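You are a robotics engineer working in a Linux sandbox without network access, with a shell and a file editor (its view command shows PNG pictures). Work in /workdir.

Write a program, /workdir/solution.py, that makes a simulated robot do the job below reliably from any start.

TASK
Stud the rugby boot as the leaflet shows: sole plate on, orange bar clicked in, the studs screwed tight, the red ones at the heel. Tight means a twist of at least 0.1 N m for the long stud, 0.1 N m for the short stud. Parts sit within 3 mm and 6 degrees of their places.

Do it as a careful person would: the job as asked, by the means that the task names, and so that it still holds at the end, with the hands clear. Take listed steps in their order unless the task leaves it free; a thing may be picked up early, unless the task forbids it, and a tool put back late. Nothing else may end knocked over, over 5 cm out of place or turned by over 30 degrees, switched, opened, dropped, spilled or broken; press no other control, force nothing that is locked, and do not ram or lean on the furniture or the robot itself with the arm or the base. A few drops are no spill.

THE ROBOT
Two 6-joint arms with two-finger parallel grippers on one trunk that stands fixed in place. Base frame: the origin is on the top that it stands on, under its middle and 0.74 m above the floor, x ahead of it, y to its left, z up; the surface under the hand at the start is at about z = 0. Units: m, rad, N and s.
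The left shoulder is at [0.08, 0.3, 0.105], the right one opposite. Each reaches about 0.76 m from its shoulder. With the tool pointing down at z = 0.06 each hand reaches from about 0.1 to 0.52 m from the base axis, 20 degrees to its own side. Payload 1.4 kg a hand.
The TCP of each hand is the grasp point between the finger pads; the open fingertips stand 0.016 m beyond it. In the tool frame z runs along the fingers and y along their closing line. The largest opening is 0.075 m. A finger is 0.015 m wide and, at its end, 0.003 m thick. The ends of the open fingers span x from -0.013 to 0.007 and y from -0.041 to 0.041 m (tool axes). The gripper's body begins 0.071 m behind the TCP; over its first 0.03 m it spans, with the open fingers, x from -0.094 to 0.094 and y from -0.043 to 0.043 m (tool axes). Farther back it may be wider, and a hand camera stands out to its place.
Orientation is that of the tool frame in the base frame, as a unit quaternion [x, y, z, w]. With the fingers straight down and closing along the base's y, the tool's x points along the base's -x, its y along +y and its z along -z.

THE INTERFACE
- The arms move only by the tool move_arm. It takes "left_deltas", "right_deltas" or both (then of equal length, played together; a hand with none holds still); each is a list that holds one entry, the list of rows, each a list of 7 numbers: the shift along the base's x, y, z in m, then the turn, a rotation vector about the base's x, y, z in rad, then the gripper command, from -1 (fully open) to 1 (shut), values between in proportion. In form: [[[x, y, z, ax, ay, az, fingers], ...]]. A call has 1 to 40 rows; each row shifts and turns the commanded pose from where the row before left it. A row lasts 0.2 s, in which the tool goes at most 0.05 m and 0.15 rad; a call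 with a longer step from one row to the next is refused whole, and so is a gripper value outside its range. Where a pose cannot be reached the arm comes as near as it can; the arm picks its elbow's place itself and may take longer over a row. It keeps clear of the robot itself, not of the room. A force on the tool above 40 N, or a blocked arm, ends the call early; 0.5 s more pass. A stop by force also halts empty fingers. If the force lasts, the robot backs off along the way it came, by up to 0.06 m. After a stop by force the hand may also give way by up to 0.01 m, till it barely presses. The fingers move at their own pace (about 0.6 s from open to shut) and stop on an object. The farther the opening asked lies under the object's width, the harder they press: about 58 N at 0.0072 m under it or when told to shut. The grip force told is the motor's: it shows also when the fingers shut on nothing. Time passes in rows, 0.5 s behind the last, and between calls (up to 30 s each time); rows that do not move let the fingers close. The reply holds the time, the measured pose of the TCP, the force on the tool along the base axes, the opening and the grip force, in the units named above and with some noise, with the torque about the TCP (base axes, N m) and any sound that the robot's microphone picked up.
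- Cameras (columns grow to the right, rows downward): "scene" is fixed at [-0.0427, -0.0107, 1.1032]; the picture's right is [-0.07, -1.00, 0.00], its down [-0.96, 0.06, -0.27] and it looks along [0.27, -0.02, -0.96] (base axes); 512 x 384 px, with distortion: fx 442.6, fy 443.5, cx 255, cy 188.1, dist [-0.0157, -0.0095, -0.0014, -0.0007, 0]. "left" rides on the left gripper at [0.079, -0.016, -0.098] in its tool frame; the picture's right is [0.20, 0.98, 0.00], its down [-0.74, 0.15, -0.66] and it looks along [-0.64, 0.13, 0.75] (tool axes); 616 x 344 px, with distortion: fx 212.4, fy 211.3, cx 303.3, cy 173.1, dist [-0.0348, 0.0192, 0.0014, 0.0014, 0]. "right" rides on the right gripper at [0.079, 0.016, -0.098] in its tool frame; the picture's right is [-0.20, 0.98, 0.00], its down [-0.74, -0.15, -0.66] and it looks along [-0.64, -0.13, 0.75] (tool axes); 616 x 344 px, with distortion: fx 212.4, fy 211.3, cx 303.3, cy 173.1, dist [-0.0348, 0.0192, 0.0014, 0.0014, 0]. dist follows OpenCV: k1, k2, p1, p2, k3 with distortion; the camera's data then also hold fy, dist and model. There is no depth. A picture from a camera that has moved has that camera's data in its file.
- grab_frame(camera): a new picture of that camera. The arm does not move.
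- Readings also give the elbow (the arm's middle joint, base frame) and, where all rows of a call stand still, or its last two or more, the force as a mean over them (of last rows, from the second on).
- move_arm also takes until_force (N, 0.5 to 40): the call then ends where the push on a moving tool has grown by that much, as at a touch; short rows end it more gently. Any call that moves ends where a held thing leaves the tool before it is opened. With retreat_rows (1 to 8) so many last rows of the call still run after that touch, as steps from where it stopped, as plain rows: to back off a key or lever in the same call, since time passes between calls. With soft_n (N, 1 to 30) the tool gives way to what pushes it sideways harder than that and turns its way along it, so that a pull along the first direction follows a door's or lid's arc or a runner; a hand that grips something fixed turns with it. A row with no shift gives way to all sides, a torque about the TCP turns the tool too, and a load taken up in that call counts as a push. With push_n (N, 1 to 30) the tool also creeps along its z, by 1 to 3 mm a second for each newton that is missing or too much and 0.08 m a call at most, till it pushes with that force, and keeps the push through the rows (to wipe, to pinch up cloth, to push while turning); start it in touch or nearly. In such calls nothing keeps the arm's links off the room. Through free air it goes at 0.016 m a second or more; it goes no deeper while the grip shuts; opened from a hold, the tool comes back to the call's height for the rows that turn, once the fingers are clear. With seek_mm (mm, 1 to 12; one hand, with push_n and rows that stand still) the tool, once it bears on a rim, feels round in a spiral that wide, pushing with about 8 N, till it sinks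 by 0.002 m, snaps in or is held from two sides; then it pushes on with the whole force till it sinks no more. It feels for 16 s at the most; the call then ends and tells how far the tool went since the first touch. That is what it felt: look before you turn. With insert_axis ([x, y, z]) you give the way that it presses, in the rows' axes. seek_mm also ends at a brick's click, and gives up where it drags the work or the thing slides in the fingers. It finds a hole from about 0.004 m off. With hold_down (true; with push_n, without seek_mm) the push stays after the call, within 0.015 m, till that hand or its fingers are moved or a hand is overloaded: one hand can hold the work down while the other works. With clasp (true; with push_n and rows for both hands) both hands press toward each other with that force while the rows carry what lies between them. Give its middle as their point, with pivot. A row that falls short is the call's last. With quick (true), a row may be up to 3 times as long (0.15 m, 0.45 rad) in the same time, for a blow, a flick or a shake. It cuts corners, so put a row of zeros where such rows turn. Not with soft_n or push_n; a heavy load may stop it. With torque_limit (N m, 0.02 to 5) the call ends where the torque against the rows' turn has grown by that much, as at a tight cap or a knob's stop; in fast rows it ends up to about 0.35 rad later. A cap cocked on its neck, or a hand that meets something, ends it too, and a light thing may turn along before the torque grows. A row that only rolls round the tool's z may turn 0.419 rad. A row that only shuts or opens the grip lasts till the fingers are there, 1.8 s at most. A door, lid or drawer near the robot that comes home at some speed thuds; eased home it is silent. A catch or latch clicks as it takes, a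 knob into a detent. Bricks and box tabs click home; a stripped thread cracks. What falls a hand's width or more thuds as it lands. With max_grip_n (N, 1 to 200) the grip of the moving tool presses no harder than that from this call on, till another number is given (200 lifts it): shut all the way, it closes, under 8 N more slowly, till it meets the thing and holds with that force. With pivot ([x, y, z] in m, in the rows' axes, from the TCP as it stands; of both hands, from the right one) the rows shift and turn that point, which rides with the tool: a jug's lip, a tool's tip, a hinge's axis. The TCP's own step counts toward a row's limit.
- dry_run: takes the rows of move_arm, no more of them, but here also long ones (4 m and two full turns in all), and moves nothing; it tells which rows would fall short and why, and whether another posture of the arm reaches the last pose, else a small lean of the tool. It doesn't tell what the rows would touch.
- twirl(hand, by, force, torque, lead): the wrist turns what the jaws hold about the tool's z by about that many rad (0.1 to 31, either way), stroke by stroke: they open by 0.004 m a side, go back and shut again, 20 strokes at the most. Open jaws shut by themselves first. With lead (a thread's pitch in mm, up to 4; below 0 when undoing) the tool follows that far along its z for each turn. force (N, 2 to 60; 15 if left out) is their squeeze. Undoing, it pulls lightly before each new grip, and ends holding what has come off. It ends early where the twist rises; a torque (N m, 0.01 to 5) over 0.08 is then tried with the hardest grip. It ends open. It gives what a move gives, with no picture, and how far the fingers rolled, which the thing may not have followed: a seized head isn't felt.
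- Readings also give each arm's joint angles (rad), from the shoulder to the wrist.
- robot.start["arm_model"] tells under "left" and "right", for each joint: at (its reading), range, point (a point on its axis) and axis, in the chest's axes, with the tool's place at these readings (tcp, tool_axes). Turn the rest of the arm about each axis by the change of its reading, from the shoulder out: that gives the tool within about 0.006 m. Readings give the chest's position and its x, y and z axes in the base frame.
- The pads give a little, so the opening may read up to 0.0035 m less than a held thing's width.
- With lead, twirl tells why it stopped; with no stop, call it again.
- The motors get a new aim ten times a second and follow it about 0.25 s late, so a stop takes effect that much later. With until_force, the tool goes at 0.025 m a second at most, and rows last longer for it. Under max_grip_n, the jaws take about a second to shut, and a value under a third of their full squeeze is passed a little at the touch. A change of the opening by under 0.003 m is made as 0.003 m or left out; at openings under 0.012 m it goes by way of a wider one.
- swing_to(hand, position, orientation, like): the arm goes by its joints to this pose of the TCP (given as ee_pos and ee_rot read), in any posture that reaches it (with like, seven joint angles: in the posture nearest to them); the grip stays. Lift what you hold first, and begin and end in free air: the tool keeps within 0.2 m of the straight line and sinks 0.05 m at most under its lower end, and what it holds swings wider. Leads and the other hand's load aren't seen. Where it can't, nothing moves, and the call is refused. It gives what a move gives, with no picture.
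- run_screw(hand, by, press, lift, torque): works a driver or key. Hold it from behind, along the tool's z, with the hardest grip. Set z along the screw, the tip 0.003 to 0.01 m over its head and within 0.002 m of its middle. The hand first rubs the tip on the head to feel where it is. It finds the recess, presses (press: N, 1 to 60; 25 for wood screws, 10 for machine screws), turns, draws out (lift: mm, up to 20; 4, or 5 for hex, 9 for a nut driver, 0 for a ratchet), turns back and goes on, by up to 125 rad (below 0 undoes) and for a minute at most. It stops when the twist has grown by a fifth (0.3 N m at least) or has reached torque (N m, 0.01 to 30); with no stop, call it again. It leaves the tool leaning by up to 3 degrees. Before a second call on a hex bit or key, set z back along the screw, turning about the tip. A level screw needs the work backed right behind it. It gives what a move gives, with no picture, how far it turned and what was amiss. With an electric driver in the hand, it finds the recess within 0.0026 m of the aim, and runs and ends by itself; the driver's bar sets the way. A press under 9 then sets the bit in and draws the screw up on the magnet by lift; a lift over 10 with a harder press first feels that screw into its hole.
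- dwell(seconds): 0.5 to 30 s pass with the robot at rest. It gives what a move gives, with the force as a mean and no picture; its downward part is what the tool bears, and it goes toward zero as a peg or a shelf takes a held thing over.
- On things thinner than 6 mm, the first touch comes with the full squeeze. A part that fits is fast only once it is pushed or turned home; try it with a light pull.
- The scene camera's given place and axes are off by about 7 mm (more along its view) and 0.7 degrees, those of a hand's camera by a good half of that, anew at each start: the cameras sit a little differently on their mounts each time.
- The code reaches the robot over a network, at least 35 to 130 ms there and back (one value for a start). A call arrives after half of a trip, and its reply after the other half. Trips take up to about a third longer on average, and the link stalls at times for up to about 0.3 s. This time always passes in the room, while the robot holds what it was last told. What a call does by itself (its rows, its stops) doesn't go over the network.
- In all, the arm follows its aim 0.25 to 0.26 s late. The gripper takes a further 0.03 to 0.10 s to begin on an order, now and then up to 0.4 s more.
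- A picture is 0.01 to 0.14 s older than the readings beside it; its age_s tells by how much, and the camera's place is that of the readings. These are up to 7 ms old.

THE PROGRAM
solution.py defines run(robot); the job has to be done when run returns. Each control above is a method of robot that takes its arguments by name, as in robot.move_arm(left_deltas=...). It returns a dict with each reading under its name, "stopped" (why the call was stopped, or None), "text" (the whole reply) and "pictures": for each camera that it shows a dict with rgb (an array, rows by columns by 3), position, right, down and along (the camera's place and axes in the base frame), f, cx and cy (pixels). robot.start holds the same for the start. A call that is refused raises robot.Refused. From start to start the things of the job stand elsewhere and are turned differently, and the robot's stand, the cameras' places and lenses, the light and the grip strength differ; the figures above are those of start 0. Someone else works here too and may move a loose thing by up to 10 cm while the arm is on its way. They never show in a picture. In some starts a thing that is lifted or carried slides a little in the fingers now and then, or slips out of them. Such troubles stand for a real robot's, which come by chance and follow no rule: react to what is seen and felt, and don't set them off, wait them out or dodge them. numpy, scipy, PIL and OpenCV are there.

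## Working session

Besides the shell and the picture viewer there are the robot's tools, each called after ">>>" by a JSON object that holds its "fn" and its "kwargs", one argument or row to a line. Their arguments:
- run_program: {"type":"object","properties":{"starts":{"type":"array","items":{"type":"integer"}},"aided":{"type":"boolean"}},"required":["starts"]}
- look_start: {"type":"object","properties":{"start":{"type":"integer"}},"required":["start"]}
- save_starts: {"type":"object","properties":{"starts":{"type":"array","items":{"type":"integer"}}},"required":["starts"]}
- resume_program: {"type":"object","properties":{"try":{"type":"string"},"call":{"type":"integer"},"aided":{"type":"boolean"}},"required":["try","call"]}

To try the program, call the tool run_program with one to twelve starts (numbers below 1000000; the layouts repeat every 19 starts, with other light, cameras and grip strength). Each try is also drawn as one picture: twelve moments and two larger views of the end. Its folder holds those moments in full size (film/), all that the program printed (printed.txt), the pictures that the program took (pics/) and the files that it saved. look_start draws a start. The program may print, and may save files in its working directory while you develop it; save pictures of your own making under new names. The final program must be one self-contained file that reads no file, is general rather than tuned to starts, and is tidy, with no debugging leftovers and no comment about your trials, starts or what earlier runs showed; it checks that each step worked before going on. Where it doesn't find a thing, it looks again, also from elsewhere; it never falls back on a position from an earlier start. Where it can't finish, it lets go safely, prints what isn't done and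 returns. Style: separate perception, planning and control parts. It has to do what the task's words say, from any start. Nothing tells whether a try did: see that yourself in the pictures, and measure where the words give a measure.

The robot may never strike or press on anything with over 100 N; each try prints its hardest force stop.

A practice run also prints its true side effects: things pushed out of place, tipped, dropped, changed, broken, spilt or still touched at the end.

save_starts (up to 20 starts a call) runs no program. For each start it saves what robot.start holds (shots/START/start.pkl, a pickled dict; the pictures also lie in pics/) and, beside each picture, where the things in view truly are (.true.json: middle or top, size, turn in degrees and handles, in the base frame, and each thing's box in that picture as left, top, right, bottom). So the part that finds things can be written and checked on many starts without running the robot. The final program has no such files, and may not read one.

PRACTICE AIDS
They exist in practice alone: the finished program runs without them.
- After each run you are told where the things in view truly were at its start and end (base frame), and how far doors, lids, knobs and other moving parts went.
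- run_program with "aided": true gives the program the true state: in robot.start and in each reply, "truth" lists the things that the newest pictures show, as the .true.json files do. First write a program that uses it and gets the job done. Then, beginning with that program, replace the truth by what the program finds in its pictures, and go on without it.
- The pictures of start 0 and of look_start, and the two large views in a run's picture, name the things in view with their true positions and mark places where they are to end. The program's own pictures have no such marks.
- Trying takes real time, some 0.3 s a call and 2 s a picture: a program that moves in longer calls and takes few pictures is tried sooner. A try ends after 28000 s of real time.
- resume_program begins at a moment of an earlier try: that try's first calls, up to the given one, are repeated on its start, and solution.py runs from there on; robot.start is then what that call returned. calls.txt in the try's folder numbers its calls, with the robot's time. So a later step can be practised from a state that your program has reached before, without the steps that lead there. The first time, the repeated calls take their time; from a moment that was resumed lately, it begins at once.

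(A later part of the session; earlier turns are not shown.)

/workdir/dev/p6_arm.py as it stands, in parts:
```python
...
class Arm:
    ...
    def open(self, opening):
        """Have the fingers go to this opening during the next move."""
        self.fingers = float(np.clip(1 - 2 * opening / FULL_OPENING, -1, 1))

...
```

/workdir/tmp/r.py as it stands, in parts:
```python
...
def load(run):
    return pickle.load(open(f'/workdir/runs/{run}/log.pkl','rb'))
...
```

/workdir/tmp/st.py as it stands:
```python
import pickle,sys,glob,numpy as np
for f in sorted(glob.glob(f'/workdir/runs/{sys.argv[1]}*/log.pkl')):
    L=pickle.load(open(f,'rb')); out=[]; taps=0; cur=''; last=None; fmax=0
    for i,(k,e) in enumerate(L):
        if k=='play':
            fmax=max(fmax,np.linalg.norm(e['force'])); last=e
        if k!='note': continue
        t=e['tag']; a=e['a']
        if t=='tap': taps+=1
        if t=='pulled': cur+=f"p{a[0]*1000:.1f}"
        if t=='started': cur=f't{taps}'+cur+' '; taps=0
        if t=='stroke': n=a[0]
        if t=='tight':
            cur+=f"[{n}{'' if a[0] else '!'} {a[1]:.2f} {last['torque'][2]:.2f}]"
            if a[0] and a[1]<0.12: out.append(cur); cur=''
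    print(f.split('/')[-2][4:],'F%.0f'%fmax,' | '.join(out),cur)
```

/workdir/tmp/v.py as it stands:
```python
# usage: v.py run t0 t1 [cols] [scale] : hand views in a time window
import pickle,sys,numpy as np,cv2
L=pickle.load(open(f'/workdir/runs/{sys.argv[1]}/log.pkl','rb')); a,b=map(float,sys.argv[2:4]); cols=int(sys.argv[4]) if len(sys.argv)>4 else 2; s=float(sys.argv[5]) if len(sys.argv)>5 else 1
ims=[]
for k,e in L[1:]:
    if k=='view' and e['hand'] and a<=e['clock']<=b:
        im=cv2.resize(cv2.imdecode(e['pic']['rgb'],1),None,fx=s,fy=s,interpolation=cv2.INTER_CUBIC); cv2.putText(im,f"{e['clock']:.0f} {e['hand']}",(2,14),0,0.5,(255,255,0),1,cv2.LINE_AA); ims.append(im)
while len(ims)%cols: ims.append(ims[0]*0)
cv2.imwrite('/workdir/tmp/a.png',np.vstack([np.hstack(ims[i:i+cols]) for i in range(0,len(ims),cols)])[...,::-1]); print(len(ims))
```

```bash
cd /workdir; python tmp/n.py 050_start204,050_start117,050_start118,050_start120,050_start121,050_start123,050_start125,050_start127 gripped "in hand" "plate off" trouble overview gone "not there" | cut -c1-170
```

```text
== 050_start204
85 plate off: [-381.3,48.6,-124.7] [-124.8,-125.0,-124.5,-124.8,-124.5,-124.7] True 
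101 gripped: 13.6  || [408, 269, 15] y24 t0
108 in hand: plate T[0.1, 0.9, -0.4][0.2, -0.0, 1.0]  || [367, -99, 188] y-89 t1
115 plate off: [3.4,-2.0,4.8] [4.6,4.8,4.7,4.9,4.8,4.9] True  || [364, -103, 145] y-89 t0
115 trouble: the sole plate has not dropped over the inserts  || [364, -103, 145] y-89 t0
128 plate off: [3.0,-2.1,4.5] [4.7,4.8,4.3,4.6,4.2,4.5] True  || [364, -103, 145] y-89 t0
136 gripped: 14.4  || [365, -103, 145] y-89 t0
140 in hand: plate T[0.8, 1.0, 0.3][-0.0, -0.3, 0.9]  || [365, -100, 191] y-89 t1
144 trouble: it slipped from the fingers  || [370, -98, 145] y-93 t0
158 plate off: [-1.9,7.6,4.8] [4.8,5.1,4.5,4.9,4.5,4.8] True  || [375, -98, 145] y-95 t0
167 gripped: 14.5  || [376, -98, 145] y-94 t0
170 in hand: plate T[-0.4, 1.4, 0.3][0.1, -0.1, 1.3]  || [366, -101, 189] y-89 t1
187 plate off: [-0.0,0.4,-0.6] [-0.2,-0.4,-0.5,-0.8,-0.6,-0.9] True  || [366, -100, 140] y-90 t0
== 050_start117
85 plate off: [-321.2,-33.0,-125.7] [-125.6,-125.6,-125.7,-125.7,-125.7,-125.7] True 
104 gripped: 13.8  || [325, 362, 15] y-4 t0
111 in hand: plate T[-0.6, -0.6, -0.4][0.2, 0.1, -0.0]  || [367, 52, 190] y-89 t1
117 plate off: [0.2,-3.7,4.4] [3.9,4.2,4.3,4.6,4.5,4.8] True  || [362, 51, 145] y-88 t0
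117 trouble: the sole plate has not dropped over the inserts  || [362, 51, 145] y-88 t0
130 plate off: [-0.2,-3.7,4.8] [4.4,4.7,4.7,5.0,4.8,5.1] True  || [362, 51, 145] y-88 t0
144 gripped: 13.8  || [363, 51, 146] y-87 t2
148 in hand: plate T[-0.9, 0.9, 0.4][0.4, 2.1, 1.5]  || [364, 51, 188] y-88 t2
151 trouble: it slipped from the fingers  || [369, 44, 145] y-92 t0
166 plate off: [6.6,3.7,4.7] [4.7,5.1,4.4,4.9,4.3,4.8] True  || [371, 44, 145] y-93 t0
180 gripped: 13.8  || [373, 43, 145] y-90 t0
183 in hand: plate T[-0.6, 1.8, 0.6][-0.1, 0.8, 2.7]  || [366, 53, 187] y-87 t1
199 plate off: [0.3,0.1,-0.5] [-0.7,-0.5,-0.6,-0.3,-0.5,-0.3] True  || [366, 50, 140] y-90 t0
== 050_start118
84 plate off: [-364.9,-64.5,-125.1] [-125.0,-124.9,-125.2,-125.1,-125.3,-125.2] True 
112 gripped: 13.9  || [294, 354, 15] y18 t1
119 in hand: plate T[-0.4, 1.4, 0.9][-0.0, 1.5, 1.9]  || [369, 3, 193] y-87 t3
125 plate off: [6.4,-0.0,5.0] [4.7,4.8,5.0,5.2,5.2,5.3] True  || [366, -6, 145] y-92 t0
125 trouble: the sole plate has not dropped over the inserts  || [366, -6, 145] y-92 t0
141 plate off: [6.0,-0.3,5.0] [4.7,4.8,5.0,5.1,5.2,5.3] True  || [366, -6, 145] y-92 t0
158 gripped: 14.6  || [367, -6, 145] y-92 t0
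161 in hand: plate T[1.2, 1.0, 0.2][0.1, 0.1, 0.5]  || [366, -3, 193] y-90 t0
165 trouble: it slipped from the fingers  || [364, 8, 145] y-93 t0
180 plate off: [-7.4,-1.4,4.3] [4.3,4.6,4.1,4.5,4.1,4.4] True  || [366, 8, 145] y-93 t0
193 gripped: 14.7  || [367, 8, 145] y-93 t0
196 in hand: plate T[0.7, 0.9, 0.6][-0.0, 0.5, 0.4]  || [365, -1, 192] y-90 t0
223 trouble: the sole plate has not dropped over the inserts  || [369, -1, 145] y-90 t0
239 plate off: [0.9,2.5,4.7] [4.7,4.7,4.7,4.6,4.7,4.6] True  || [369, -1, 145] y-90 t0
251 gripped: 14.0  || [370, -1, 145] y-90 t0
255 in hand: plate T[1.1, 0.4, -0.3][-0.0, -0.4, 0.1]  || [367, -4, 188] y-90 t1
268 plate off: [-0.1,1.1,0.0] [0.0,-0.1,0.1,-0.1,0.1,-0.0] True  || [367, 0, 140] y-90 t0
== 050_start120
82 plate off: [-279.6,-10.2,-125.3] [-124.9,-124.9,-125.4,-125.4,-125.6,-125.6] True 
100 gripped: 14.2  || [349, 272, 16] y3 t1
107 in hand: plate T[0.8, 2.0, 1.0][-0.2, 1.3, 2.7]  || [368, 4, 194] y-87 t2
114 plate off: [9.0,-9.9,4.5] [4.6,4.9,4.2,4.6,4.1,4.4] True  || [356, -8, 145] y-87 t0
114 trouble: the sole plate has not dropped over the inserts  || [356, -8, 145] y-87 t0
126 plate off: [8.7,-9.5,4.6] [4.5,4.8,4.4,4.8,4.4,4.7] True  || [356, -8, 145] y-87 t0
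137 gripped: 14.2  || [357, -8, 145] y-87 t0
141 in hand: plate T[0.8, 0.3, 0.5][0.0, 0.3, -0.3]  || [366, -2, 191] y-91 t0
144 trouble: it slipped from the fingers  || [370, -7, 145] y-93 t0
159 plate off: [6.4,5.6,4.6] [4.6,4.7,4.6,4.6,4.5,4.6] True  || [372, -6, 145] y-94 t0
170 gripped: 14.1  || [374, -7, 145] y-94 t0
173 in hand: plate T[1.0, 0.3, -0.0][0.1, -0.1, -0.1]  || [366, -3, 191] y-90 t1
186 plate off: [-0.3,0.2,-0.2] [-0.2,-0.4,0.1,-0.3,0.1,-0.2] True  || [366, 0, 140] y-90 t0
== 050_start121
88 plate off: [-295.4,-116.4,-124.7] [-124.2,-124.5,-124.6,-125.0,-124.8,-125.2] True 
106 gripped: 14.4  || [512, 453, 15] y-13 t0
136 gripped: 14.2  || [361, 404, 15] y-67 t6
143 in hand: plate T[0.2, 1.9, -0.1][0.3, 0.4, 2.4]  || [402, 166, 190] y-133 t1
150 plate off: [-7.4,-8.2,4.5] [4.3,4.6,4.4,4.8,4.4,4.8] True  || [401, 176, 145] y-138 t0
150 trouble: the sole plate has not dropped over the inserts  || [401, 176, 145] y-138 t0
161 plate off: [-7.6,-7.9,4.5] [4.3,4.6,4.3,4.7,4.3,4.7] True  || [401, 176, 145] y-138 t0
177 gripped: 14.7  || [403, 173, 145] y-137 t0
181 in hand: plate T[0.1, 1.2, 0.3][0.1, 0.6, 1.1]  || [399, 165, 194] y-134 t1
184 trouble: it slipped from the fingers  || [392, 172, 145] y-137 t0
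196 plate off: [0.9,-8.3,4.6] [4.4,4.6,4.4,4.8,4.5,4.8] True  || [394, 170, 145] y-138 t0
209 gripped: 13.9  || [395, 169, 145] y-137 t0
213 in hand: plate T[0.2, 1.0, -0.1][0.2, 0.3, 1.2]  || [399, 166, 192] y-134 t0
226 plate off: [0.6,0.0,-0.4] [-0.5,-0.4,-0.4,-0.3,-0.3,-0.2] True  || [401, 165, 140] y-135 t0
== 050_start123
85 plate off: [-361.3,-67.3,-124.7] [-124.2,-124.3,-124.7,-124.8,-124.9,-125.0] True 
102 gripped: 13.7  || [292, 404, 15] y-7 t0
109 in hand: plate T[1.2, -0.6, -1.3][0.4, -0.1, -0.1]  || [365, 50, 192] y-90 t1
115 plate off: [4.8,8.2,4.4] [4.2,4.4,4.2,4.5,4.3,4.6] True  || [374, 46, 145] y-93 t0
115 trouble: the sole plate has not dropped over the inserts  || [374, 46, 145] y-93 t0
128 plate off: [4.7,7.7,4.7] [4.3,4.6,4.5,5.0,4.7,5.1] True  || [374, 46, 145] y-93 t0
150 gripped: 14.2  || [376, 46, 145] y-92 t0
153 in hand: plate T[-1.4, 1.4, -2.0][0.4, 0.2, 1.8]  || [367, 48, 188] y-88 t0
156 trouble: it slipped from the fingers  || [371, 43, 145] y-88 t0
172 plate off: [6.5,7.1,5.0] [4.5,4.9,4.7,5.3,4.9,5.4] True  || [373, 43, 145] y-89 t0
181 gripped: 13.4  || [375, 42, 145] y-88 t0
185 in hand: plate T[1.6, 0.8, -0.4][0.1, 0.1, 1.0]  || [365, 50, 184] y-89 t1
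198 plate off: [0.3,0.2,0.4] [0.2,0.6,0.1,0.7,0.2,0.7] True  || [366, 50, 140] y-90 t0
== 050_start125
86 plate off: [-346.9,-103.3,-124.3] [-123.8,-124.0,-124.2,-124.5,-124.5,-124.7] True 
103 gripped: 13.4  || [255, 442, 15] y-21 t0
110 in hand: plate T[0.3, 0.3, -1.5][0.3, 0.3, 0.5]  || [365, 102, 192] y-89 t1
117 plate off: [1.8,-7.0,4.3] [3.9,4.2,4.0,4.6,4.2,4.6] True  || [359, 98, 145] y-95 t0
117 trouble: the sole plate has not dropped over the inserts  || [359, 98, 145] y-95 t0
129 plate off: [2.0,-7.5,4.5] [3.9,4.2,4.3,4.8,4.6,5.0] True  || [359, 98, 145] y-95 t0
140 gripped: 13.6  || [361, 98, 145] y-92 t0
142 trouble: it slipped from the fingers  || [361, 110, 145] y-90 t0
155 plate off: [-9.5,-5.2,4.3] [3.9,4.1,4.2,4.6,4.5,4.7] True  || [361, 110, 145] y-90 t0
175 gripped: 14.0  || [363, 110, 145] y-88 t0
178 in hand: plate T[-0.5, 1.5, -0.4][0.2, 0.4, 2.0]  || [367, 101, 193] y-88 t1
182 trouble: it slipped from the fingers  || [374, 104, 145] y-91 t0
197 plate off: [-4.0,9.1,4.5] [3.8,4.1,4.4,4.8,4.8,5.1] True  || [376, 105, 145] y-93 t0
215 gripped: 14.0  || [378, 105, 145] y-91 t0
219 in hand: plate T[0.4, 1.5, -4.0][4.7, -0.1, 1.9]  || [370, 101, 186] y-88 t5
235 plate off: [-0.4,0.4,-0.2] [-0.4,-0.3,-0.2,-0.0,-0.1,0.0] True  || [367, 100, 140] y-90 t0
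== 050_start127
88 plate off: [-355.6,112.9,-125.7] [-125.5,-125.4,-125.8,-125.6,-125.9,-125.8] True 
104 gripped: 13.6  || [472, 345, 15] y15 t0
111 in hand: plate T[0.7, 1.2, -0.3][0.1, -0.2, 1.7]  || [369, 4, 187] y-88 t2
118 plate off: [2.2,-6.4,4.7] [4.4,4.7,4.5,4.9,4.6,4.9] True  || [361, -2, 145] y-95 t0
118 trouble: the sole plate has not dropped over the inserts  || [361, -2, 145] y-95 t0
134 plate off: [1.9,-6.5,4.7] [4.4,4.7,4.5,4.9,4.6,4.9] True  || [361, -2, 145] y-95 t0
148 gripped: 14.3  || [361, -2, 145] y-94 t0
151 in hand: plate T[0.6, 1.1, -0.3][0.0, -0.1, 1.1]  || [366, -1, 192] y-89 t0
155 trouble: it slipped from the fingers  || [370, 5, 145] y-91 t0
170 plate off: [-4.7,6.2,4.7] [4.6,4.8,4.5,4.8,4.5,4.8] True  || [373, 5, 145] y-92 t0
179 gripped: 13.9  || [374, 5, 145] y-91 t0
183 in hand: plate T[0.7, 0.9, 0.5][0.2, -0.3, 0.8]  || [368, -1, 189] y-89 t0
200 plate off: [0.3,-0.1,-0.5] [-0.4,-0.5,-0.5,-0.6,-0.5,-0.6] True  || [367, 0, 140] y-90 t0
```

```bash
cd /workdir && python tmp/n.py 050_start118 hover lowered wiggled trouble | cut -c1-170; python tmp/v.py 050_start118 195 240
```

```text
== 050_start118
125 trouble: the sole plate has not dropped over the inserts  || [366, -6, 145] y-92 t0
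165 trouble: it slipped from the fingers  || [364, 8, 145] y-93 t0
205 hover: [0.1,0.2,0.0]  || [366, 1, 147] y-90 t1
207 lowered: [1.5,1.3,4.5] [4.8,5.0,3.9,4.1]  || [367, 3, 145] y-90 t0
210 wiggled: [0.9,-1.6,3.6] [3.0,2.9,4.3,4.2]  || [367, 0, 145] y-90 t0
213 wiggled: [0.3,-1.6,3.4] [2.9,3.0,3.8,3.9]  || [367, 0, 145] y-90 t0
217 wiggled: [0.4,-1.1,4.0] [3.7,3.8,4.3,4.4]  || [367, -1, 145] y-90 t0
220 wiggled: [0.9,-0.8,4.4] [4.3,4.3,4.5,4.5]  || [369, -1, 145] y-90 t0
223 trouble: the sole plate has not dropped over the inserts  || [369, -1, 145] y-90 t0
263 hover: [-0.4,0.6,-0.0]  || [365, 1, 148] y-90 t1
265 lowered: [0.5,-0.9,0.1] [-0.2,-0.2,0.4,0.4]  || [367, 0, 141] y-90 t0
4
```

View /workdir/tmp/a.png

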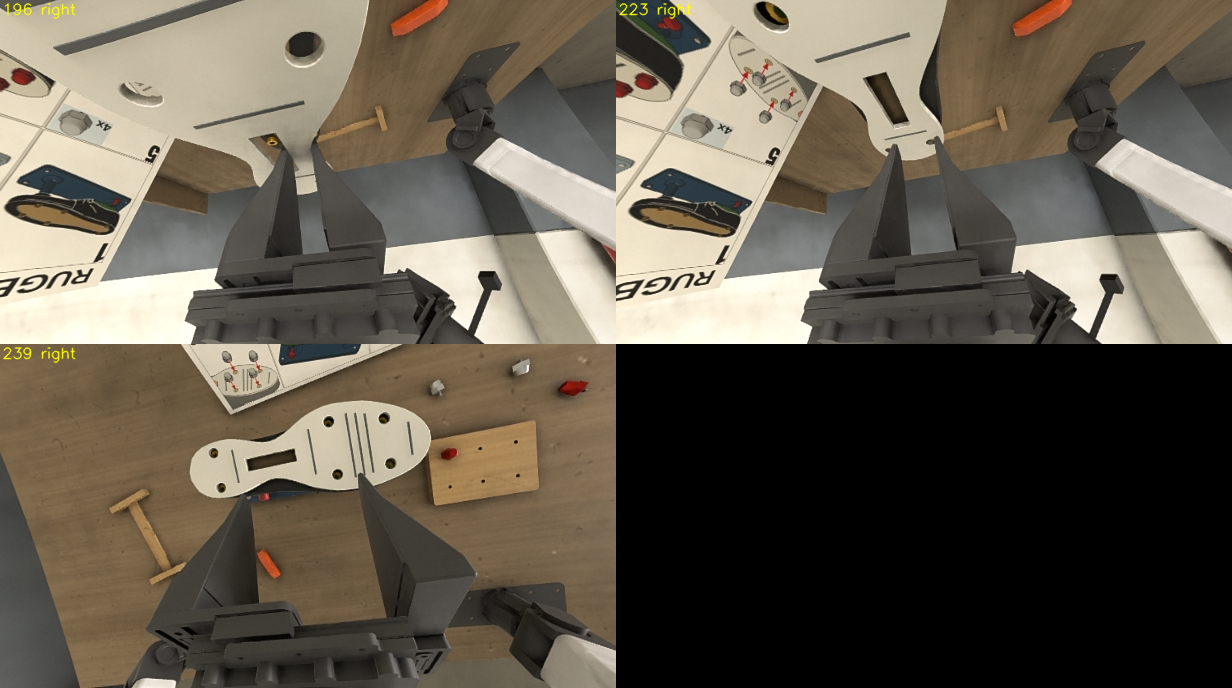

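```bash
cd /workdir && ./mk
```

```text
(no output)
```

>>> {"fn": "run_program", "kwargs": {
  "starts": [193,199,200,201,203,204,205,192,197,194,190,208],
  "aided": true
}}

```text
start 193: the program ran to its end; ended at 2339 s after 806 calls; force stops 0; side effects: none; picture: runs/051_start193/film.png
truly, at the start (base frame, m): sole plate middle [0.325, 0.363, 0.015], turned -4.0 degrees; long stud middle [0.41, -0.227, 0.022], turned -98.0 degrees; long stud middle [0.223, -0.198, 0.009], turned 78.0 degrees; short stud middle [0.224, -0.136, 0.009], turned -124.0 degrees; short stud middle [0.402, -0.279, 0.02], turned -98.0 degrees; short stud middle [0.394, -0.33, 0.02], turned -98.0 degrees; stud holder middle [0.375, -0.275, 0.008], turned -98.0 degrees; sole plate rest middle [0.325, 0.366, 0.006], turned -4.0 degrees; leaflet middle [0.674, 0.044, 0.133], turned -93.0 degrees
truly, at the end (base frame, m): sole plate middle [0.367, 0.05, 0.14], turned -90.0 degrees; torsion bar middle [0.369, 0.087, 0.145], turned 91.0 degrees; long stud middle [0.349, 0.155, 0.15], turned -43.0 degrees; long stud middle [0.391, 0.155, 0.15], turned 174.0 degrees; short stud middle [0.397, 0.013, 0.148], turned 172.0 degrees; short stud middle [0.388, -0.047, 0.148], turned -152.0 degrees; short stud middle [0.337, 0.013, 0.148], turned -33.0 degrees; short stud middle [0.338, -0.047, 0.148], turned -166.0 degrees; sole plate rest middle [0.325, 0.366, 0.006], turned -4.0 degrees; stud holder middle [0.375, -0.275, 0.008], turned -98.0 degrees
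The boot is studded.

start 199: the program ran to its end; ended at 2301 s after 794 calls; force stops 0; side effects: none; picture: runs/051_start199/film.png
truly, at the start (base frame, m): sole plate middle [0.291, 0.404, 0.015], turned -7.0 degrees; torsion bar middle [0.319, 0.226, 0.007], turned 96.0 degrees; long stud middle [0.541, -0.187, 0.009], turned -54.0 degrees; long stud middle [0.205, -0.254, 0.009], turned 99.0 degrees; short stud middle [0.227, -0.069, 0.009], turned -124.0 degrees; short stud middle [0.293, -0.23, 0.02], turned -90.0 degrees; short stud middle [0.347, -0.23, 0.02], turned -90.0 degrees; short stud middle [0.452, -0.301, 0.009], turned 2.0 degrees; stud holder middle [0.32, -0.23, 0.008], turned -90.0 degrees; sole plate rest middle [0.291, 0.407, 0.006], turned -7.0 degrees; leaflet middle [0.728, 0.129, 0.133], turned -92.0 degrees
truly, at the end (base frame, m): sole plate middle [0.366, 0.05, 0.14], turned -90.0 degrees; torsion bar middle [0.369, 0.087, 0.145], turned 91.0 degrees; long stud middle [0.392, 0.155, 0.15], turned 172.0 degrees; long stud middle [0.348, 0.155, 0.15], turned -139.0 degrees; short stud middle [0.397, 0.013, 0.148], turned 174.0 degrees; short stud middle [0.338, -0.047, 0.148], turned -1.0 degrees; short stud middle [0.388, -0.047, 0.148], turned -3.0 degrees; short stud middle [0.337, 0.013, 0.148], turned -136.0 degrees; sole plate rest middle [0.291, 0.407, 0.006], turned -7.0 degrees; stud holder middle [0.321, -0.231, 0.008], turned -90.0 degrees
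The boot is studded.

start 200: the program ran to its end; ended at 2543 s after 886 calls; force stops 0; side effects: none; picture: runs/051_start200/film.png
truly, at the start (base frame, m): sole plate middle [0.418, 0.365, 0.015], turned 28.0 degrees; torsion bar middle [0.189, 0.168, 0.007], turned -121.0 degrees; long stud middle [0.252, -0.069, 0.009], turned 122.0 degrees; long stud middle [0.415, -0.436, 0.009], turned 85.0 degrees; short stud middle [0.2, -0.111, 0.009], turned -66.0 degrees; short stud middle [0.156, -0.198, 0.009], turned -120.0 degrees; short stud middle [0.347, -0.28, 0.02], turned -90.0 degrees; short stud middle [0.494, -0.345, 0.009], turned 71.0 degrees; sole plate rest middle [0.417, 0.368, 0.006], turned 28.0 degrees; stud holder middle [0.32, -0.28, 0.008], turned -90.0 degrees; leaflet middle [0.651, -0.037, 0.133], turned -78.0 degrees
truly, at the end (base frame, m): sole plate middle [0.366, 0.0, 0.14], turned -90.0 degrees; torsion bar middle [0.369, 0.037, 0.145], turned -90.0 degrees; long stud middle [0.392, 0.105, 0.15], turned -128.0 degrees; long stud middle [0.349, 0.105, 0.15], turned -147.0 degrees; short stud middle [0.337, -0.037, 0.148], turned -149.0 degrees; short stud middle [0.397, -0.037, 0.148], turned -151.0 degrees; short stud middle [0.388, -0.097, 0.148], turned 4.0 degrees; short stud middle [0.338, -0.097, 0.148], turned -157.0 degrees; stud holder middle [0.32, -0.28, 0.008], turned -90.0 degrees; sole plate rest middle [0.417, 0.368, 0.006], turned 28.0 degrees
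The boot is studded.

start 201: the program ran to its end; ended at 2457 s after 849 calls; force stops 0; side effects: none; picture: runs/051_start201/film.png
truly, at the start (base frame, m): sole plate middle [0.256, 0.443, 0.015], turned -21.0 degrees; long stud middle [0.42, -0.092, 0.009], turned 114.0 degrees; long stud middle [0.364, -0.164, 0.009], turned 84.0 degrees; short stud middle [0.233, -0.088, 0.02], turned -124.0 degrees; short stud middle [0.204, -0.131, 0.02], turned -124.0 degrees; short stud middle [0.537, -0.064, 0.009], turned -59.0 degrees; short stud middle [0.473, -0.236, 0.009], turned 115.0 degrees; sole plate rest middle [0.257, 0.446, 0.006], turned -21.0 degrees; stud holder middle [0.226, -0.146, 0.008], turned -124.0 degrees; leaflet middle [0.708, -0.008, 0.133], turned -82.0 degrees
truly, at the end (base frame, m): sole plate middle [0.366, 0.1, 0.14], turned -90.0 degrees; torsion bar middle [0.369, 0.137, 0.145], turned -90.0 degrees; long stud middle [0.391, 0.205, 0.15], turned -176.0 degrees; long stud middle [0.348, 0.205, 0.15], turned -139.0 degrees; short stud middle [0.388, 0.003, 0.148], turned 172.0 degrees; short stud middle [0.338, 0.003, 0.148], turned -126.0 degrees; short stud middle [0.337, 0.063, 0.148], turned -150.0 degrees; short stud middle [0.397, 0.063, 0.148], turned -116.0 degrees; sole plate rest middle [0.257, 0.446, 0.006], turned -21.0 degrees; stud holder middle [0.226, -0.146, 0.008], turned -123.0 degrees
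The boot is studded.

start 203: the program ran to its end; ended at 2660 s after 967 calls; force stops 0; side effects: none; picture: runs/051_start203/film.png
truly, at the start (base frame, m): sole plate middle [0.471, 0.344, 0.015], turned 13.0 degrees; torsion bar middle [0.429, 0.222, 0.007], turned 162.0 degrees; long stud middle [0.421, -0.171, 0.009], turned 179.0 degrees; long stud middle [0.21, -0.265, 0.009], turned 72.0 degrees; short stud middle [0.248, -0.104, 0.009], turned -170.0 degrees; short stud middle [0.13, -0.151, 0.009], turned 109.0 degrees; short stud middle [0.409, -0.274, 0.009], turned 143.0 degrees; short stud middle [0.413, -0.381, 0.009], turned -174.0 degrees; stud holder middle [0.32, -0.28, 0.008], turned -90.0 degrees; sole plate rest middle [0.471, 0.347, 0.006], turned 13.0 degrees; leaflet middle [0.602, -0.118, 0.133], turned -77.0 degrees
truly, at the end (base frame, m): sole plate middle [0.366, 0.0, 0.14], turned -90.0 degrees; torsion bar middle [0.369, 0.037, 0.145], turned 90.0 degrees; long stud middle [0.391, 0.105, 0.15], turned -178.0 degrees; long stud middle [0.348, 0.105, 0.15], turned 161.0 degrees; short stud middle [0.337, -0.037, 0.148], turned -162.0 degrees; short stud middle [0.338, -0.097, 0.148], turned -154.0 degrees; short stud middle [0.397, -0.037, 0.148], turned -132.0 degrees; short stud middle [0.388, -0.097, 0.148], turned -164.0 degrees; stud holder middle [0.32, -0.28, 0.008], turned -90.0 degrees; sole plate rest middle [0.471, 0.348, 0.006], turned 14.0 degrees
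The boot is studded.

start 204: the program ran to its end; ended at 2483 s after 857 calls; force stops 0; side effects: none; picture: runs/051_start204/film.png
truly, at the start (base frame, m): sole plate middle [0.408, 0.268, 0.015], turned 23.0 degrees; torsion bar middle [0.15, 0.08, 0.007], turned -60.0 degrees; long stud middle [0.463, -0.284, 0.009], turned -174.0 degrees; long stud middle [0.289, -0.428, 0.022], turned -81.0 degrees; short stud middle [0.238, -0.238, 0.009], turned -180.0 degrees; short stud middle [0.281, -0.376, 0.02], turned -81.0 degrees; short stud middle [0.399, -0.355, 0.009], turned 7.0 degrees; short stud middle [0.506, -0.363, 0.009], turned -31.0 degrees; sole plate rest middle [0.407, 0.271, 0.006], turned 23.0 degrees; stud holder middle [0.307, -0.373, 0.008], turned -81.0 degrees; leaflet middle [0.666, -0.163, 0.133], turned -88.0 degrees
truly, at the end (base frame, m): sole plate middle [0.366, -0.1, 0.14], turned -90.0 degrees; torsion bar middle [0.369, -0.063, 0.145], turned -91.0 degrees; long stud middle [0.348, 0.005, 0.15], turned 32.0 degrees; long stud middle [0.391, 0.005, 0.15], turned 26.0 degrees; short stud middle [0.388, -0.197, 0.148], turned -131.0 degrees; short stud middle [0.338, -0.197, 0.148], turned -78.0 degrees; short stud middle [0.397, -0.137, 0.148], turned -165.0 degrees; short stud middle [0.337, -0.137, 0.148], turned -168.0 degrees; stud holder middle [0.307, -0.372, 0.008], turned -81.0 degrees; sole plate rest middle [0.407, 0.271, 0.006], turned 24.0 degrees
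The boot is studded.

start 205: the program ran to its end; ended at 2389 s after 829 calls; force stops 0; side effects: none; picture: runs/051_start205/film.png
truly, at the start (base frame, m): sole plate middle [0.464, 0.459, 0.015], turned -4.0 degrees; long stud middle [0.438, -0.046, 0.009], turned -55.0 degrees; long stud middle [0.186, -0.234, 0.009], turned -147.0 degrees; short stud middle [0.352, -0.077, 0.009], turned 123.0 degrees; short stud middle [0.3, -0.104, 0.009], turned 105.0 degrees; short stud middle [0.327, -0.212, 0.02], turned -74.0 degrees; short stud middle [0.341, -0.262, 0.02], turned -74.0 degrees; stud holder middle [0.301, -0.22, 0.008], turned -74.0 degrees; sole plate rest middle [0.464, 0.463, 0.006], turned -4.0 degrees; leaflet middle [0.718, 0.034, 0.133], turned -86.0 degrees
truly, at the end (base frame, m): sole plate middle [0.367, 0.1, 0.14], turned -90.0 degrees; torsion bar middle [0.369, 0.137, 0.145], turned -90.0 degrees; long stud middle [0.391, 0.205, 0.15], turned -134.0 degrees; long stud middle [0.348, 0.205, 0.15], turned -155.0 degrees; short stud middle [0.388, 0.003, 0.148], turned -160.0 degrees; short stud middle [0.397, 0.063, 0.148], turned 145.0 degrees; short stud middle [0.337, 0.063, 0.148], turned 33.0 degrees; short stud middle [0.338, 0.003, 0.148], turned -62.0 degrees; stud holder middle [0.3, -0.22, 0.008], turned -75.0 degrees; sole plate rest middle [0.464, 0.463, 0.006], turned -4.0 degrees
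The boot is studded.

start 192: the program ran to its end; ended at 2570 s after 897 calls; force stops 0; side effects: none; picture: runs/051_start192/film.png
truly, at the start (base frame, m): sole plate middle [0.735, -0.157, 0.015], turned -112.0 degrees; torsion bar middle [0.491, 0.121, 0.007], turned -107.0 degrees; long stud middle [0.287, -0.16, 0.009], turned 162.0 degrees; long stud middle [0.071, 0.113, 0.009], turned 52.0 degrees; short stud middle [0.265, 0.177, 0.009], turned 69.0 degrees; short stud middle [0.197, 0.115, 0.02], turned -153.0 degrees; short stud middle [0.225, -0.153, 0.009], turned -15.0 degrees; short stud middle [0.071, -0.045, 0.009], turned -123.0 degrees; leaflet middle [0.383, -0.396, 0.133], turned -179.0 degrees; stud holder middle [0.209, 0.091, 0.008], turned -153.0 degrees; sole plate rest middle [0.738, -0.158, 0.006], turned -112.0 degrees
truly, at the end (base frame, m): sole plate middle [0.4, -0.067, 0.14], turned 180.0 degrees; torsion bar middle [0.437, -0.069, 0.145], turned -1.0 degrees; long stud middle [0.505, -0.091, 0.15], turned -111.0 degrees; long stud middle [0.505, -0.049, 0.15], turned 156.0 degrees; short stud middle [0.363, -0.037, 0.148], turned 108.0 degrees; short stud middle [0.303, -0.038, 0.148], turned -99.0 degrees; short stud middle [0.363, -0.097, 0.148], turned -157.0 degrees; short stud middle [0.303, -0.088, 0.148], turned -160.0 degrees; leaflet middle [0.383, -0.396, 0.133], turned -179.0 degrees
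The boot is studded.

start 197: the program ran to its end; ended at 2396 s after 848 calls; force stops 0; side effects: none; picture: runs/051_start197/film.png
truly, at the start (base frame, m): sole plate middle [0.512, 0.452, 0.015], turned -15.0 degrees; torsion bar middle [0.382, 0.372, 0.007], turned 158.0 degrees; long stud middle [0.226, 0.018, 0.022], turned -135.0 degrees; long stud middle [0.168, -0.101, 0.009], turned 126.0 degrees; short stud middle [0.221, 0.143, 0.009], turned 73.0 degrees; short stud middle [0.167, 0.106, 0.009], turned -176.0 degrees; short stud middle [0.259, -0.049, 0.009], turned -148.0 degrees; short stud middle [0.156, -0.221, 0.009], turned -43.0 degrees; sole plate rest middle [0.513, 0.456, 0.006], turned -15.0 degrees; leaflet middle [0.551, -0.039, 0.133], turned -138.0 degrees; stud holder middle [0.169, 0.0, 0.008], turned -135.0 degrees
truly, at the end (base frame, m): sole plate middle [0.4, 0.165, 0.14], turned -135.0 degrees; torsion bar middle [0.428, 0.19, 0.145], turned -135.0 degrees; long stud middle [0.462, 0.252, 0.15], turned -153.0 degrees; long stud middle [0.493, 0.222, 0.15], turned 129.0 degrees; short stud middle [0.348, 0.082, 0.148], turned 174.0 degrees; short stud middle [0.354, 0.16, 0.148], turned 177.0 degrees; short stud middle [0.312, 0.117, 0.148], turned 178.0 degrees; short stud middle [0.396, 0.117, 0.148], turned -85.0 degrees; sole plate rest middle [0.513, 0.456, 0.006], turned -15.0 degrees
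The boot is studded.

start 194: the program ran to its end; ended at 2604 s after 949 calls; force stops 0; side effects: none; picture: runs/051_start194/film.png
truly, at the start (base frame, m): sole plate middle [0.294, 0.353, 0.015], turned 16.0 degrees; torsion bar middle [0.201, 0.112, 0.007], turned 24.0 degrees; long stud middle [0.347, -0.228, 0.022], turned -90.0 degrees; long stud middle [0.41, -0.414, 0.009], turned 54.0 degrees; short stud middle [0.25, -0.149, 0.009], turned 37.0 degrees; short stud middle [0.456, -0.229, 0.009], turned 16.0 degrees; short stud middle [0.459, -0.348, 0.009], turned -174.0 degrees; stud holder middle [0.32, -0.28, 0.008], turned -90.0 degrees; sole plate rest middle [0.293, 0.357, 0.006], turned 16.0 degrees; leaflet middle [0.619, -0.067, 0.133], turned -82.0 degrees
truly, at the end (base frame, m): sole plate middle [0.367, 0.0, 0.14], turned -90.0 degrees; torsion bar middle [0.369, 0.037, 0.145], turned 90.0 degrees; long stud middle [0.348, 0.105, 0.15], turned -36.0 degrees; long stud middle [0.391, 0.105, 0.15], turned -135.0 degrees; short stud middle [0.337, -0.037, 0.148], turned -159.0 degrees; short stud middle [0.388, -0.097, 0.148], turned -137.0 degrees; short stud middle [0.338, -0.097, 0.148], turned -165.0 degrees; short stud middle [0.397, -0.037, 0.148], turned -162.0 degrees; sole plate rest middle [0.293, 0.357, 0.006], turned 17.0 degrees; stud holder middle [0.319, -0.28, 0.008], turned -90.0 degrees
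The boot is studded.

start 190: the program ran to its end; ended at 2335 s after 802 calls; force stops 0; side effects: none; picture: runs/051_start190/film.png
truly, at the start (base frame, m): sole plate middle [0.509, 0.336, 0.015], turned -9.0 degrees; torsion bar middle [0.256, 0.108, 0.007], turned 61.0 degrees; long stud middle [0.43, -0.173, 0.009], turned 2.0 degrees; long stud middle [0.293, -0.332, 0.022], turned -90.0 degrees; short stud middle [0.428, -0.287, 0.009], turned 61.0 degrees; short stud middle [0.482, -0.372, 0.009], turned -43.0 degrees; stud holder middle [0.32, -0.28, 0.008], turned -90.0 degrees; sole plate rest middle [0.51, 0.34, 0.006], turned -9.0 degrees; leaflet middle [0.616, -0.069, 0.133], turned -104.0 degrees
truly, at the end (base frame, m): sole plate middle [0.366, 0.0, 0.14], turned -90.0 degrees; torsion bar middle [0.369, 0.037, 0.145], turned 89.0 degrees; short stud middle [0.337, -0.037, 0.148], turned -153.0 degrees; short stud middle [0.338, -0.097, 0.148], turned -149.0 degrees; short stud middle [0.397, -0.037, 0.148], turned -154.0 degrees; short stud middle [0.388, -0.097, 0.148], turned -170.0 degrees; stud holder middle [0.319, -0.28, 0.008], turned -90.0 degrees; sole plate rest middle [0.51, 0.34, 0.006], turned -9.0 degrees
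The boot is studded.

start 208: the program ran to its end; ended at 2773 s after 1047 calls; force stops 0; side effects: none; picture: runs/051_start208/film.png
truly, at the start (base frame, m): sole plate middle [0.409, 0.369, 0.015], turned 5.0 degrees; torsion bar middle [0.33, 0.194, 0.007], turned -168.0 degrees; long stud middle [0.473, -0.185, 0.009], turned 47.0 degrees; long stud middle [0.339, -0.424, 0.009], turned 53.0 degrees; short stud middle [0.293, -0.228, 0.02], turned -90.0 degrees; short stud middle [0.089, -0.13, 0.009], turned -49.0 degrees; short stud middle [0.448, -0.316, 0.009], turned 58.0 degrees; short stud middle [0.44, -0.256, 0.009], turned -156.0 degrees; sole plate rest middle [0.409, 0.372, 0.006], turned 5.0 degrees; stud holder middle [0.32, -0.28, 0.008], turned -90.0 degrees; leaflet middle [0.644, -0.059, 0.133], turned -101.0 degrees
truly, at the end (base frame, m): sole plate middle [0.367, 0.0, 0.14], turned -90.0 degrees; torsion bar middle [0.369, 0.037, 0.146], turned -90.0 degrees; long stud middle [0.391, 0.105, 0.15], turned -153.0 degrees; long stud middle [0.348, 0.105, 0.15], turned -121.0 degrees; short stud middle [0.337, -0.037, 0.148], turned 76.0 degrees; short stud middle [0.397, -0.037, 0.148], turned -155.0 degrees; short stud middle [0.338, -0.097, 0.148], turned -161.0 degrees; short stud middle [0.388, -0.097, 0.148], turned -165.0 degrees; stud holder middle [0.319, -0.28, 0.008], turned -90.0 degrees; sole plate rest middle [0.409, 0.372, 0.006], turned 5.0 degrees
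The boot is studded.
```

```bash
cd /workdir; python tmp/st.py 051 | cut -c1-200; python tmp/n.py $(ls runs | grep ^051 | paste -sd,) trouble gone "not there" overview | cut -c1-190
```

```text
start190 F16  t2t2t2t2t2t2 [35 0.50 -0.09] [35 0.40 0.40] [35 0.27 -0.16] [35 0.42 -0.15] [35 0.56 -0.12] [35 0.18 -0.06]
start192 F17  t2t3t2t2t3t6 [35 0.42 0.38] [35 1.02 -0.07] [35 1.20 0.42] [35 0.44 0.44] [35 0.38 -0.01] [35 0.53 -0.10]
start193 F16  t2t2t5t2t3t2 [35 0.85 -0.11] [35 0.41 -0.07] [35 0.53 -0.01] [35 0.42 -0.03] [35 0.22 -0.11] [35 0.64 -0.15]
start194 F24  t2t2t2t2t2t2 [34 1.19 0.48] [35 0.15 -0.10] [35 0.27 -0.16] [35 0.39 -0.05] [35 0.89 -0.10] [35 0.32 -0.07]
start197 F14  t2t2t2t11t5t2 [35 0.78 -0.12] [35 0.45 -0.12] [35 0.34 0.40] [35 0.61 -0.15] [35 0.50 -0.01] [35 0.40 -0.08]
start199 F17  t4t2t2t3t3t2 [35 0.73 -0.04] [35 0.37 -0.13] [35 0.52 0.43] [36 0.17 -0.02] [35 0.82 0.01] [35 0.77 0.00]
start200 F15  t2t2t2t2t2t2 [35 1.09 0.38] [35 0.31 -0.12] [35 0.23 -0.11] [35 0.19 -0.11] [35 0.45 -0.10] [35 0.17 -0.09]
start201 F16  t2t3t2t11t2t2 [35 0.76 0.43] [35 1.12 -0.01] [35 0.85 -0.05] [35 0.38 -0.08] [35 0.55 0.02] [35 0.33 -0.06]
start203 F16 t2t9t2 [35 0.52 -0.07] [35 0.19 -0.08] [35! 1.13 0.18][36 0.02 -0.02] t2t2t2 [35 0.94 -0.09] [35 0.28 -0.16] [35 0.28 -0.16]
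start204 F20 t2t3t2t3 [35 0.29 -0.12] [35 0.18 -0.09] [35 0.13 -0.10] [35! 0.37 0.36][35 0.03 0.01] t2t3 [35 0.41 -0.16] [35 0.75 -0.12]
start205 F28  t2t2t2t3t6t2 [34 1.19 0.38] [35 0.31 -0.14] [34 1.20 0.42] [35 0.35 -0.07] [35 0.38 -0.06] [35 0.96 -0.08]
start208 F19  t5t2t2t2t2t23 [34 1.21 0.37] [35 0.96 -0.10] [35 1.21 0.38] [35 0.45 -0.07] [35 0.30 -0.09] [35 0.26 0.38]
== 051_start190
== 051_start192
== 051_start193
== 051_start194
107 trouble: it slipped from the fingers  || [294, 353, 15] y18 t0
112 overview: plate  || [294, 353, 15] y18 t0
264 trouble: the orange bar has not clicked in  || [369, 37, 147] y-90 t2
289 not there: bar [205.1,111.2,8.6]  || [209, 166, 7] y20 t0
289 overview: bar  || [209, 166, 7] y20 t0
404 trouble: the orange bar has not clicked in  || [369, 37, 147] y90 t2
== 051_start197
== 051_start199
== 051_start200
1043 gone: short[500, -342, 8] y71 t90 s40  || [483, -395, 9] y72 t106
1046 not there: short [500.4,-341.7,8.4]  || [483, -395, 9] y72 t106
2128 overview: short  || [388, -97, 148] y4 t0
== 051_start201
== 051_start203
108 trouble: the sole plate does not sit right in the fingers  || [366, 4, 189] y-87 t2
768 trouble: the red stud does not sit right in the fingers  || [350, 107, 182] y178 t53
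== 051_start204
186 not there: long [460.0,-290.0,12.0] 
546 overview: long  || [392, 5, 150] y26 t0
== 051_start205
== 051_start208
177 gone: bar[320, 227, 7] y-123 t0 s58  || [350, 199, 7] y-129 t0
192 not there: bar [319.7,227.4,7.2]  || [350, 199, 7] y-129 t0
192 overview: bar  || [350, 199, 7] y-129 t0
546 trouble: the stud's thread does not catch  || [395, 107, 174] y-148 t0
```

View /workdir/runs/051_start190/film.png

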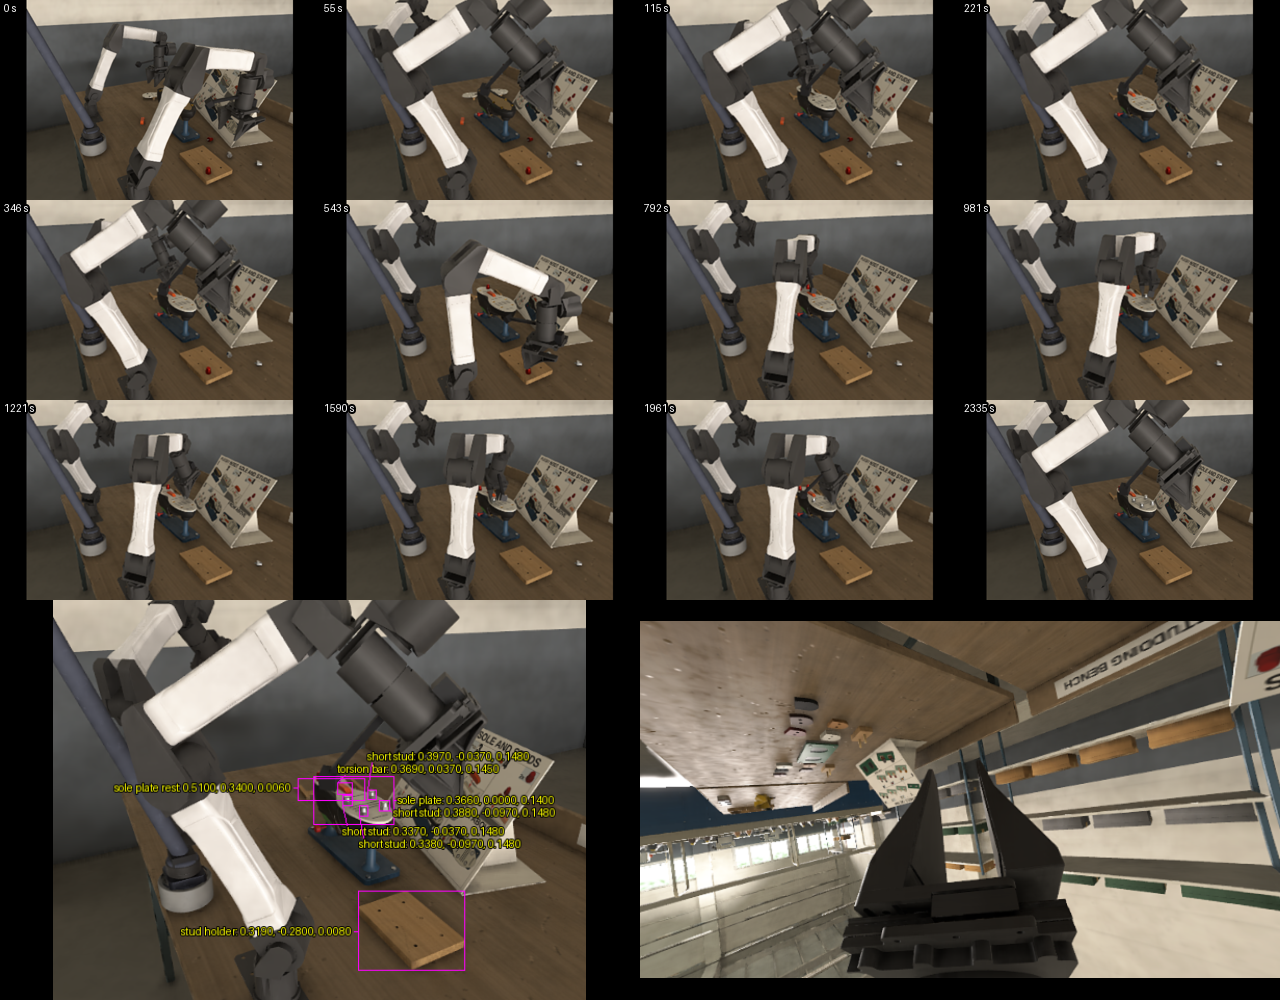

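```bash
cd /workdir && python tmp/n.py 051_start194,051_start208 plan gripped "in hand" pressed trouble "bar done" | cut -c1-190 | grep -v "long\|short" | head -60; python - <<'E'
import pickle,glob
for f in sorted(glob.glob('runs/051*/log.pkl')):
    L=pickle.load(open(f,'rb'))
    last={}
    for k,e in L[1:]:
        for t in e.get('truth') or []:
            if t['name']=='torsion bar': last=t
    print(f[5:17],last)
E
```

```text
== 051_start194
86 plan: plate[301, 353, 17] y15 t0 s0 L m0.74 30>30  || [294, 353, 15] y16 t0
104 gripped: 14.1  || [295, 354, 15] y18 t1
107 trouble: it slipped from the fingers  || [294, 353, 15] y18 t0
166 plan: plate[300, 354, 17] y17 t0 s0 L m0.51 25>25  || [294, 353, 15] y18 t0
182 gripped: 14.3  || [293, 355, 15] y20 t0
189 in hand: plate T[-0.3, 1.8, -0.0][-0.1, -0.6, 2.1]  || [369, 2, 192] y-87 t0
221 plan: bar[204, 111, 7] y23 t1 s97 L m1.34 35>35  || [201, 112, 7] y24 t0
234 gripped: 12.8  || [201, 113, 7] y24 t0
243 in hand: bar T[0.8, -0.1, 0.7][-3.4, -0.2, -0.2]  || [369, 37, 172] y-90 t1
262 pressed: 28.0 False [4.2,0.0,-12.7,-12.6,-53.3,8.9] [0.0,4.9,-11.8]  || [369, 37, 146] y-90 t2
264 trouble: the orange bar has not clicked in  || [369, 37, 147] y-90 t2
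347 plan: bar[212, 165, 7] y20 t0 s72 R m1.34 35>35  || [209, 166, 7] y20 t0
372 gripped: 13.0  || [209, 164, 7] y19 t0
380 in hand: bar T[0.1, 0.5, -0.2][0.4, -0.1, -0.2]  || [368, 38, 177] y89 t0
402 pressed: 25.0 False [-12.1,0.0,-15.6,-15.0,79.2,-1.5] [-1.2,-4.5,-11.9]  || [369, 37, 147] y90 t2
404 trouble: the orange bar has not clicked in  || [369, 37, 147] y90 t2
431 plan: bar[211, 165, 7] y19 t0 s84 R m1.34 35>35  || [207, 166, 7] y20 t0
453 gripped: 12.5  || [208, 166, 7] y20 t0
461 in hand: bar T[0.3, 0.1, -0.3][0.2, 0.1, -0.4]  || [367, 38, 174] y90 t1
477 pressed: 13.0 True [-4.1,0.0,1.6,-3.5,21.8,1.1] [1.1,-2.8,-4.4]  || [369, 37, 145] y90 t1
481 bar done:  || [369, 37, 145] y90 t0
497 gripped: 18.3  || [411, -414, 9] y54 t100
831 gripped: 15.8  || [347, -228, 22] y-79 t1
1160 gripped: 18.3  || [459, -347, 9] y103 t90
1188 gripped: 18.7  || [454, -405, 9] y129 t90
1528 gripped: 18.3  || [249, -148, 9] y155 t90
1554 gripped: 18.5  || [228, -136, 9] y106 t91
1913 gripped: 18.3  || [140, -213, 9] y-67 t90
2253 gripped: 18.3  || [455, -227, 9] y-102 t90
2277 gripped: 18.5  || [458, -360, 9] y157 t90
== 051_start208
87 plan: plate[421, 366, 17] y4 t1 s0 L m1.34 35>35  || [409, 369, 15] y5 t0
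104 gripped: 13.9  || [409, 369, 15] y6 t0
112 in hand: plate T[0.3, 1.3, -1.1][0.2, -0.4, 1.2]  || [367, 3, 188] y-88 t1
136 plan: bar[340, 188, 7] y12 t1 s84 L m0.52 -10>-10 ST [320, 225]  || [330, 194, 7] y-168 t0
149 gripped: 13.2  || [333, 191, 7] y-154 t0
161 plan: bar[320, 227, 7] y-123 t0 s58 R m1.34 35>35  || [311, 233, 7] y-123 t0
248 plan: bar[361, 195, 7] y50 t0 s71 L m0.48 -30>-30 ST [367, 228]  || [350, 199, 7] y-129 t0
261 gripped: 13.2  || [349, 198, 7] y-114 t0
274 plan: bar[365, 225, 7] y-115 t0 s71 L m0.67 25>25 ST [322, 229]  || [355, 228, 7] y-115 t0
291 gripped: 13.0  || [354, 229, 7] y-114 t0
306 plan: bar[320, 225, 7] y65 t0 s88 R m1.34 35>35  || [310, 227, 7] y-114 t0
331 gripped: 13.0  || [310, 227, 7] y-115 t0
340 in hand: bar T[0.9, 0.8, 1.8][-0.1, -0.1, 0.5]  || [367, 36, 175] y-90 t1
356 pressed: 16.0 True [-2.7,0.0,-4.8,-6.5,14.0,4.1] [-1.5,-2.6,-5.1]  || [369, 37, 145] y-91 t0
361 bar done:  || [369, 37, 146] y-91 t0
381 gripped: 18.3  || [473, -184, 9] y44 t100
419 gripped: 18.3  || [494, 3, 9] y66 t101
546 trouble: the stud's thread does not catch  || [395, 107, 174] y-148 t0
596 gripped: 18.9  || [495, 10, 9] y81 t100
633 gripped: 18.3  || [494, 139, 9] y109 t100
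660 gripped: 18.3  || [489, 186, 9] y108 t100
992 gripped: 18.5  || [337, -423, 9] y55 t100
1314 gripped: 18.3  || [90, -129, 9] y28 t90
1350 gripped: 18.3  || [181, -133, 9] y165 t90
1701 gripped: 17.9  || [293, -228, 20] y-90 t0
2023 gripped: 18.3  || [439, -257, 9] y-74 t90
2052 gripped: 18.3  || [495, -355, 9] y-124 t90
2423 gripped: 18.3  || [448, -316, 9] y101 t90
051_start190 {'name': 'torsion bar', 'centre': [0.369, 0.037, 0.145], 'size': [0.06, 0.014, 0.014], 'yaw': 89.0, 'tilt': 0, 'foot_top_z': [0.138, 0.152]}
051_start192 {'name': 'torsion bar', 'centre': [0.437, -0.069, 0.145], 'size': [0.06, 0.014, 0.014], 'yaw': -1.0, 'tilt': 0, 'foot_top_z': [0.138, 0.152]}
051_start193 {'name': 'torsion bar', 'centre': [0.369, 0.087, 0.145], 'size': [0.06, 0.014, 0.014], 'yaw': 91.0, 'tilt': 0, 'foot_top_z': [0.138, 0.152]}
051_start194 {'name': 'torsion bar', 'centre': [0.369, 0.037, 0.145], 'size': [0.06, 0.014, 0.014], 'yaw': 90.0, 'tilt': 0, 'foot_top_z': [0.138, 0.152]}
051_start197 {'name': 'torsion bar', 'centre': [0.428, 0.19, 0.145], 'size': [0.06, 0.014, 0.014], 'yaw': -135.0, 'tilt': 0, 'foot_top_z': [0.138, 0.152]}
051_start199 {'name': 'torsion bar', 'centre': [0.369, 0.087, 0.145], 'size': [0.06, 0.014, 0.014], 'yaw': 91.0, 'tilt': 0, 'foot_top_z': [0.138, 0.152]}
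051_start200 {'name': 'torsion bar', 'centre': [0.369, 0.037, 0.145], 'size': [0.06, 0.014, 0.014], 'yaw': -90.0, 'tilt': 0, 'foot_top_z': [0.138, 0.152]}
051_start201 {'name': 'torsion bar', 'centre': [0.369, 0.137, 0.145], 'size': [0.06, 0.014, 0.014], 'yaw': -90.0, 'tilt': 0, 'foot_top_z': [0.138, 0.152]}
051_start203 {'name': 'torsion bar', 'centre': [0.369, 0.037, 0.145], 'size': [0.06, 0.014, 0.014], 'yaw': 90.0, 'tilt': 0, 'foot_top_z': [0.138, 0.152]}
051_start204 {'name': 'torsion bar', 'centre': [0.369, -0.063, 0.145], 'size': [0.06, 0.014, 0.014], 'yaw': -91.0, 'tilt': 0, 'foot_top_z': [0.138, 0.152]}
051_start205 {'name': 'torsion bar', 'centre': [0.369, 0.137, 0.145], 'size': [0.06, 0.014, 0.014], 'yaw': -90.0, 'tilt': 0, 'foot_top_z': [0.138, 0.152]}
051_start208 {'name': 'torsion bar', 'centre': [0.369, 0.037, 0.146], 'size': [0.06, 0.014, 0.014], 'yaw': -90.0, 'tilt': 0, 'foot_top_z': [0.139, 0.153]}
```

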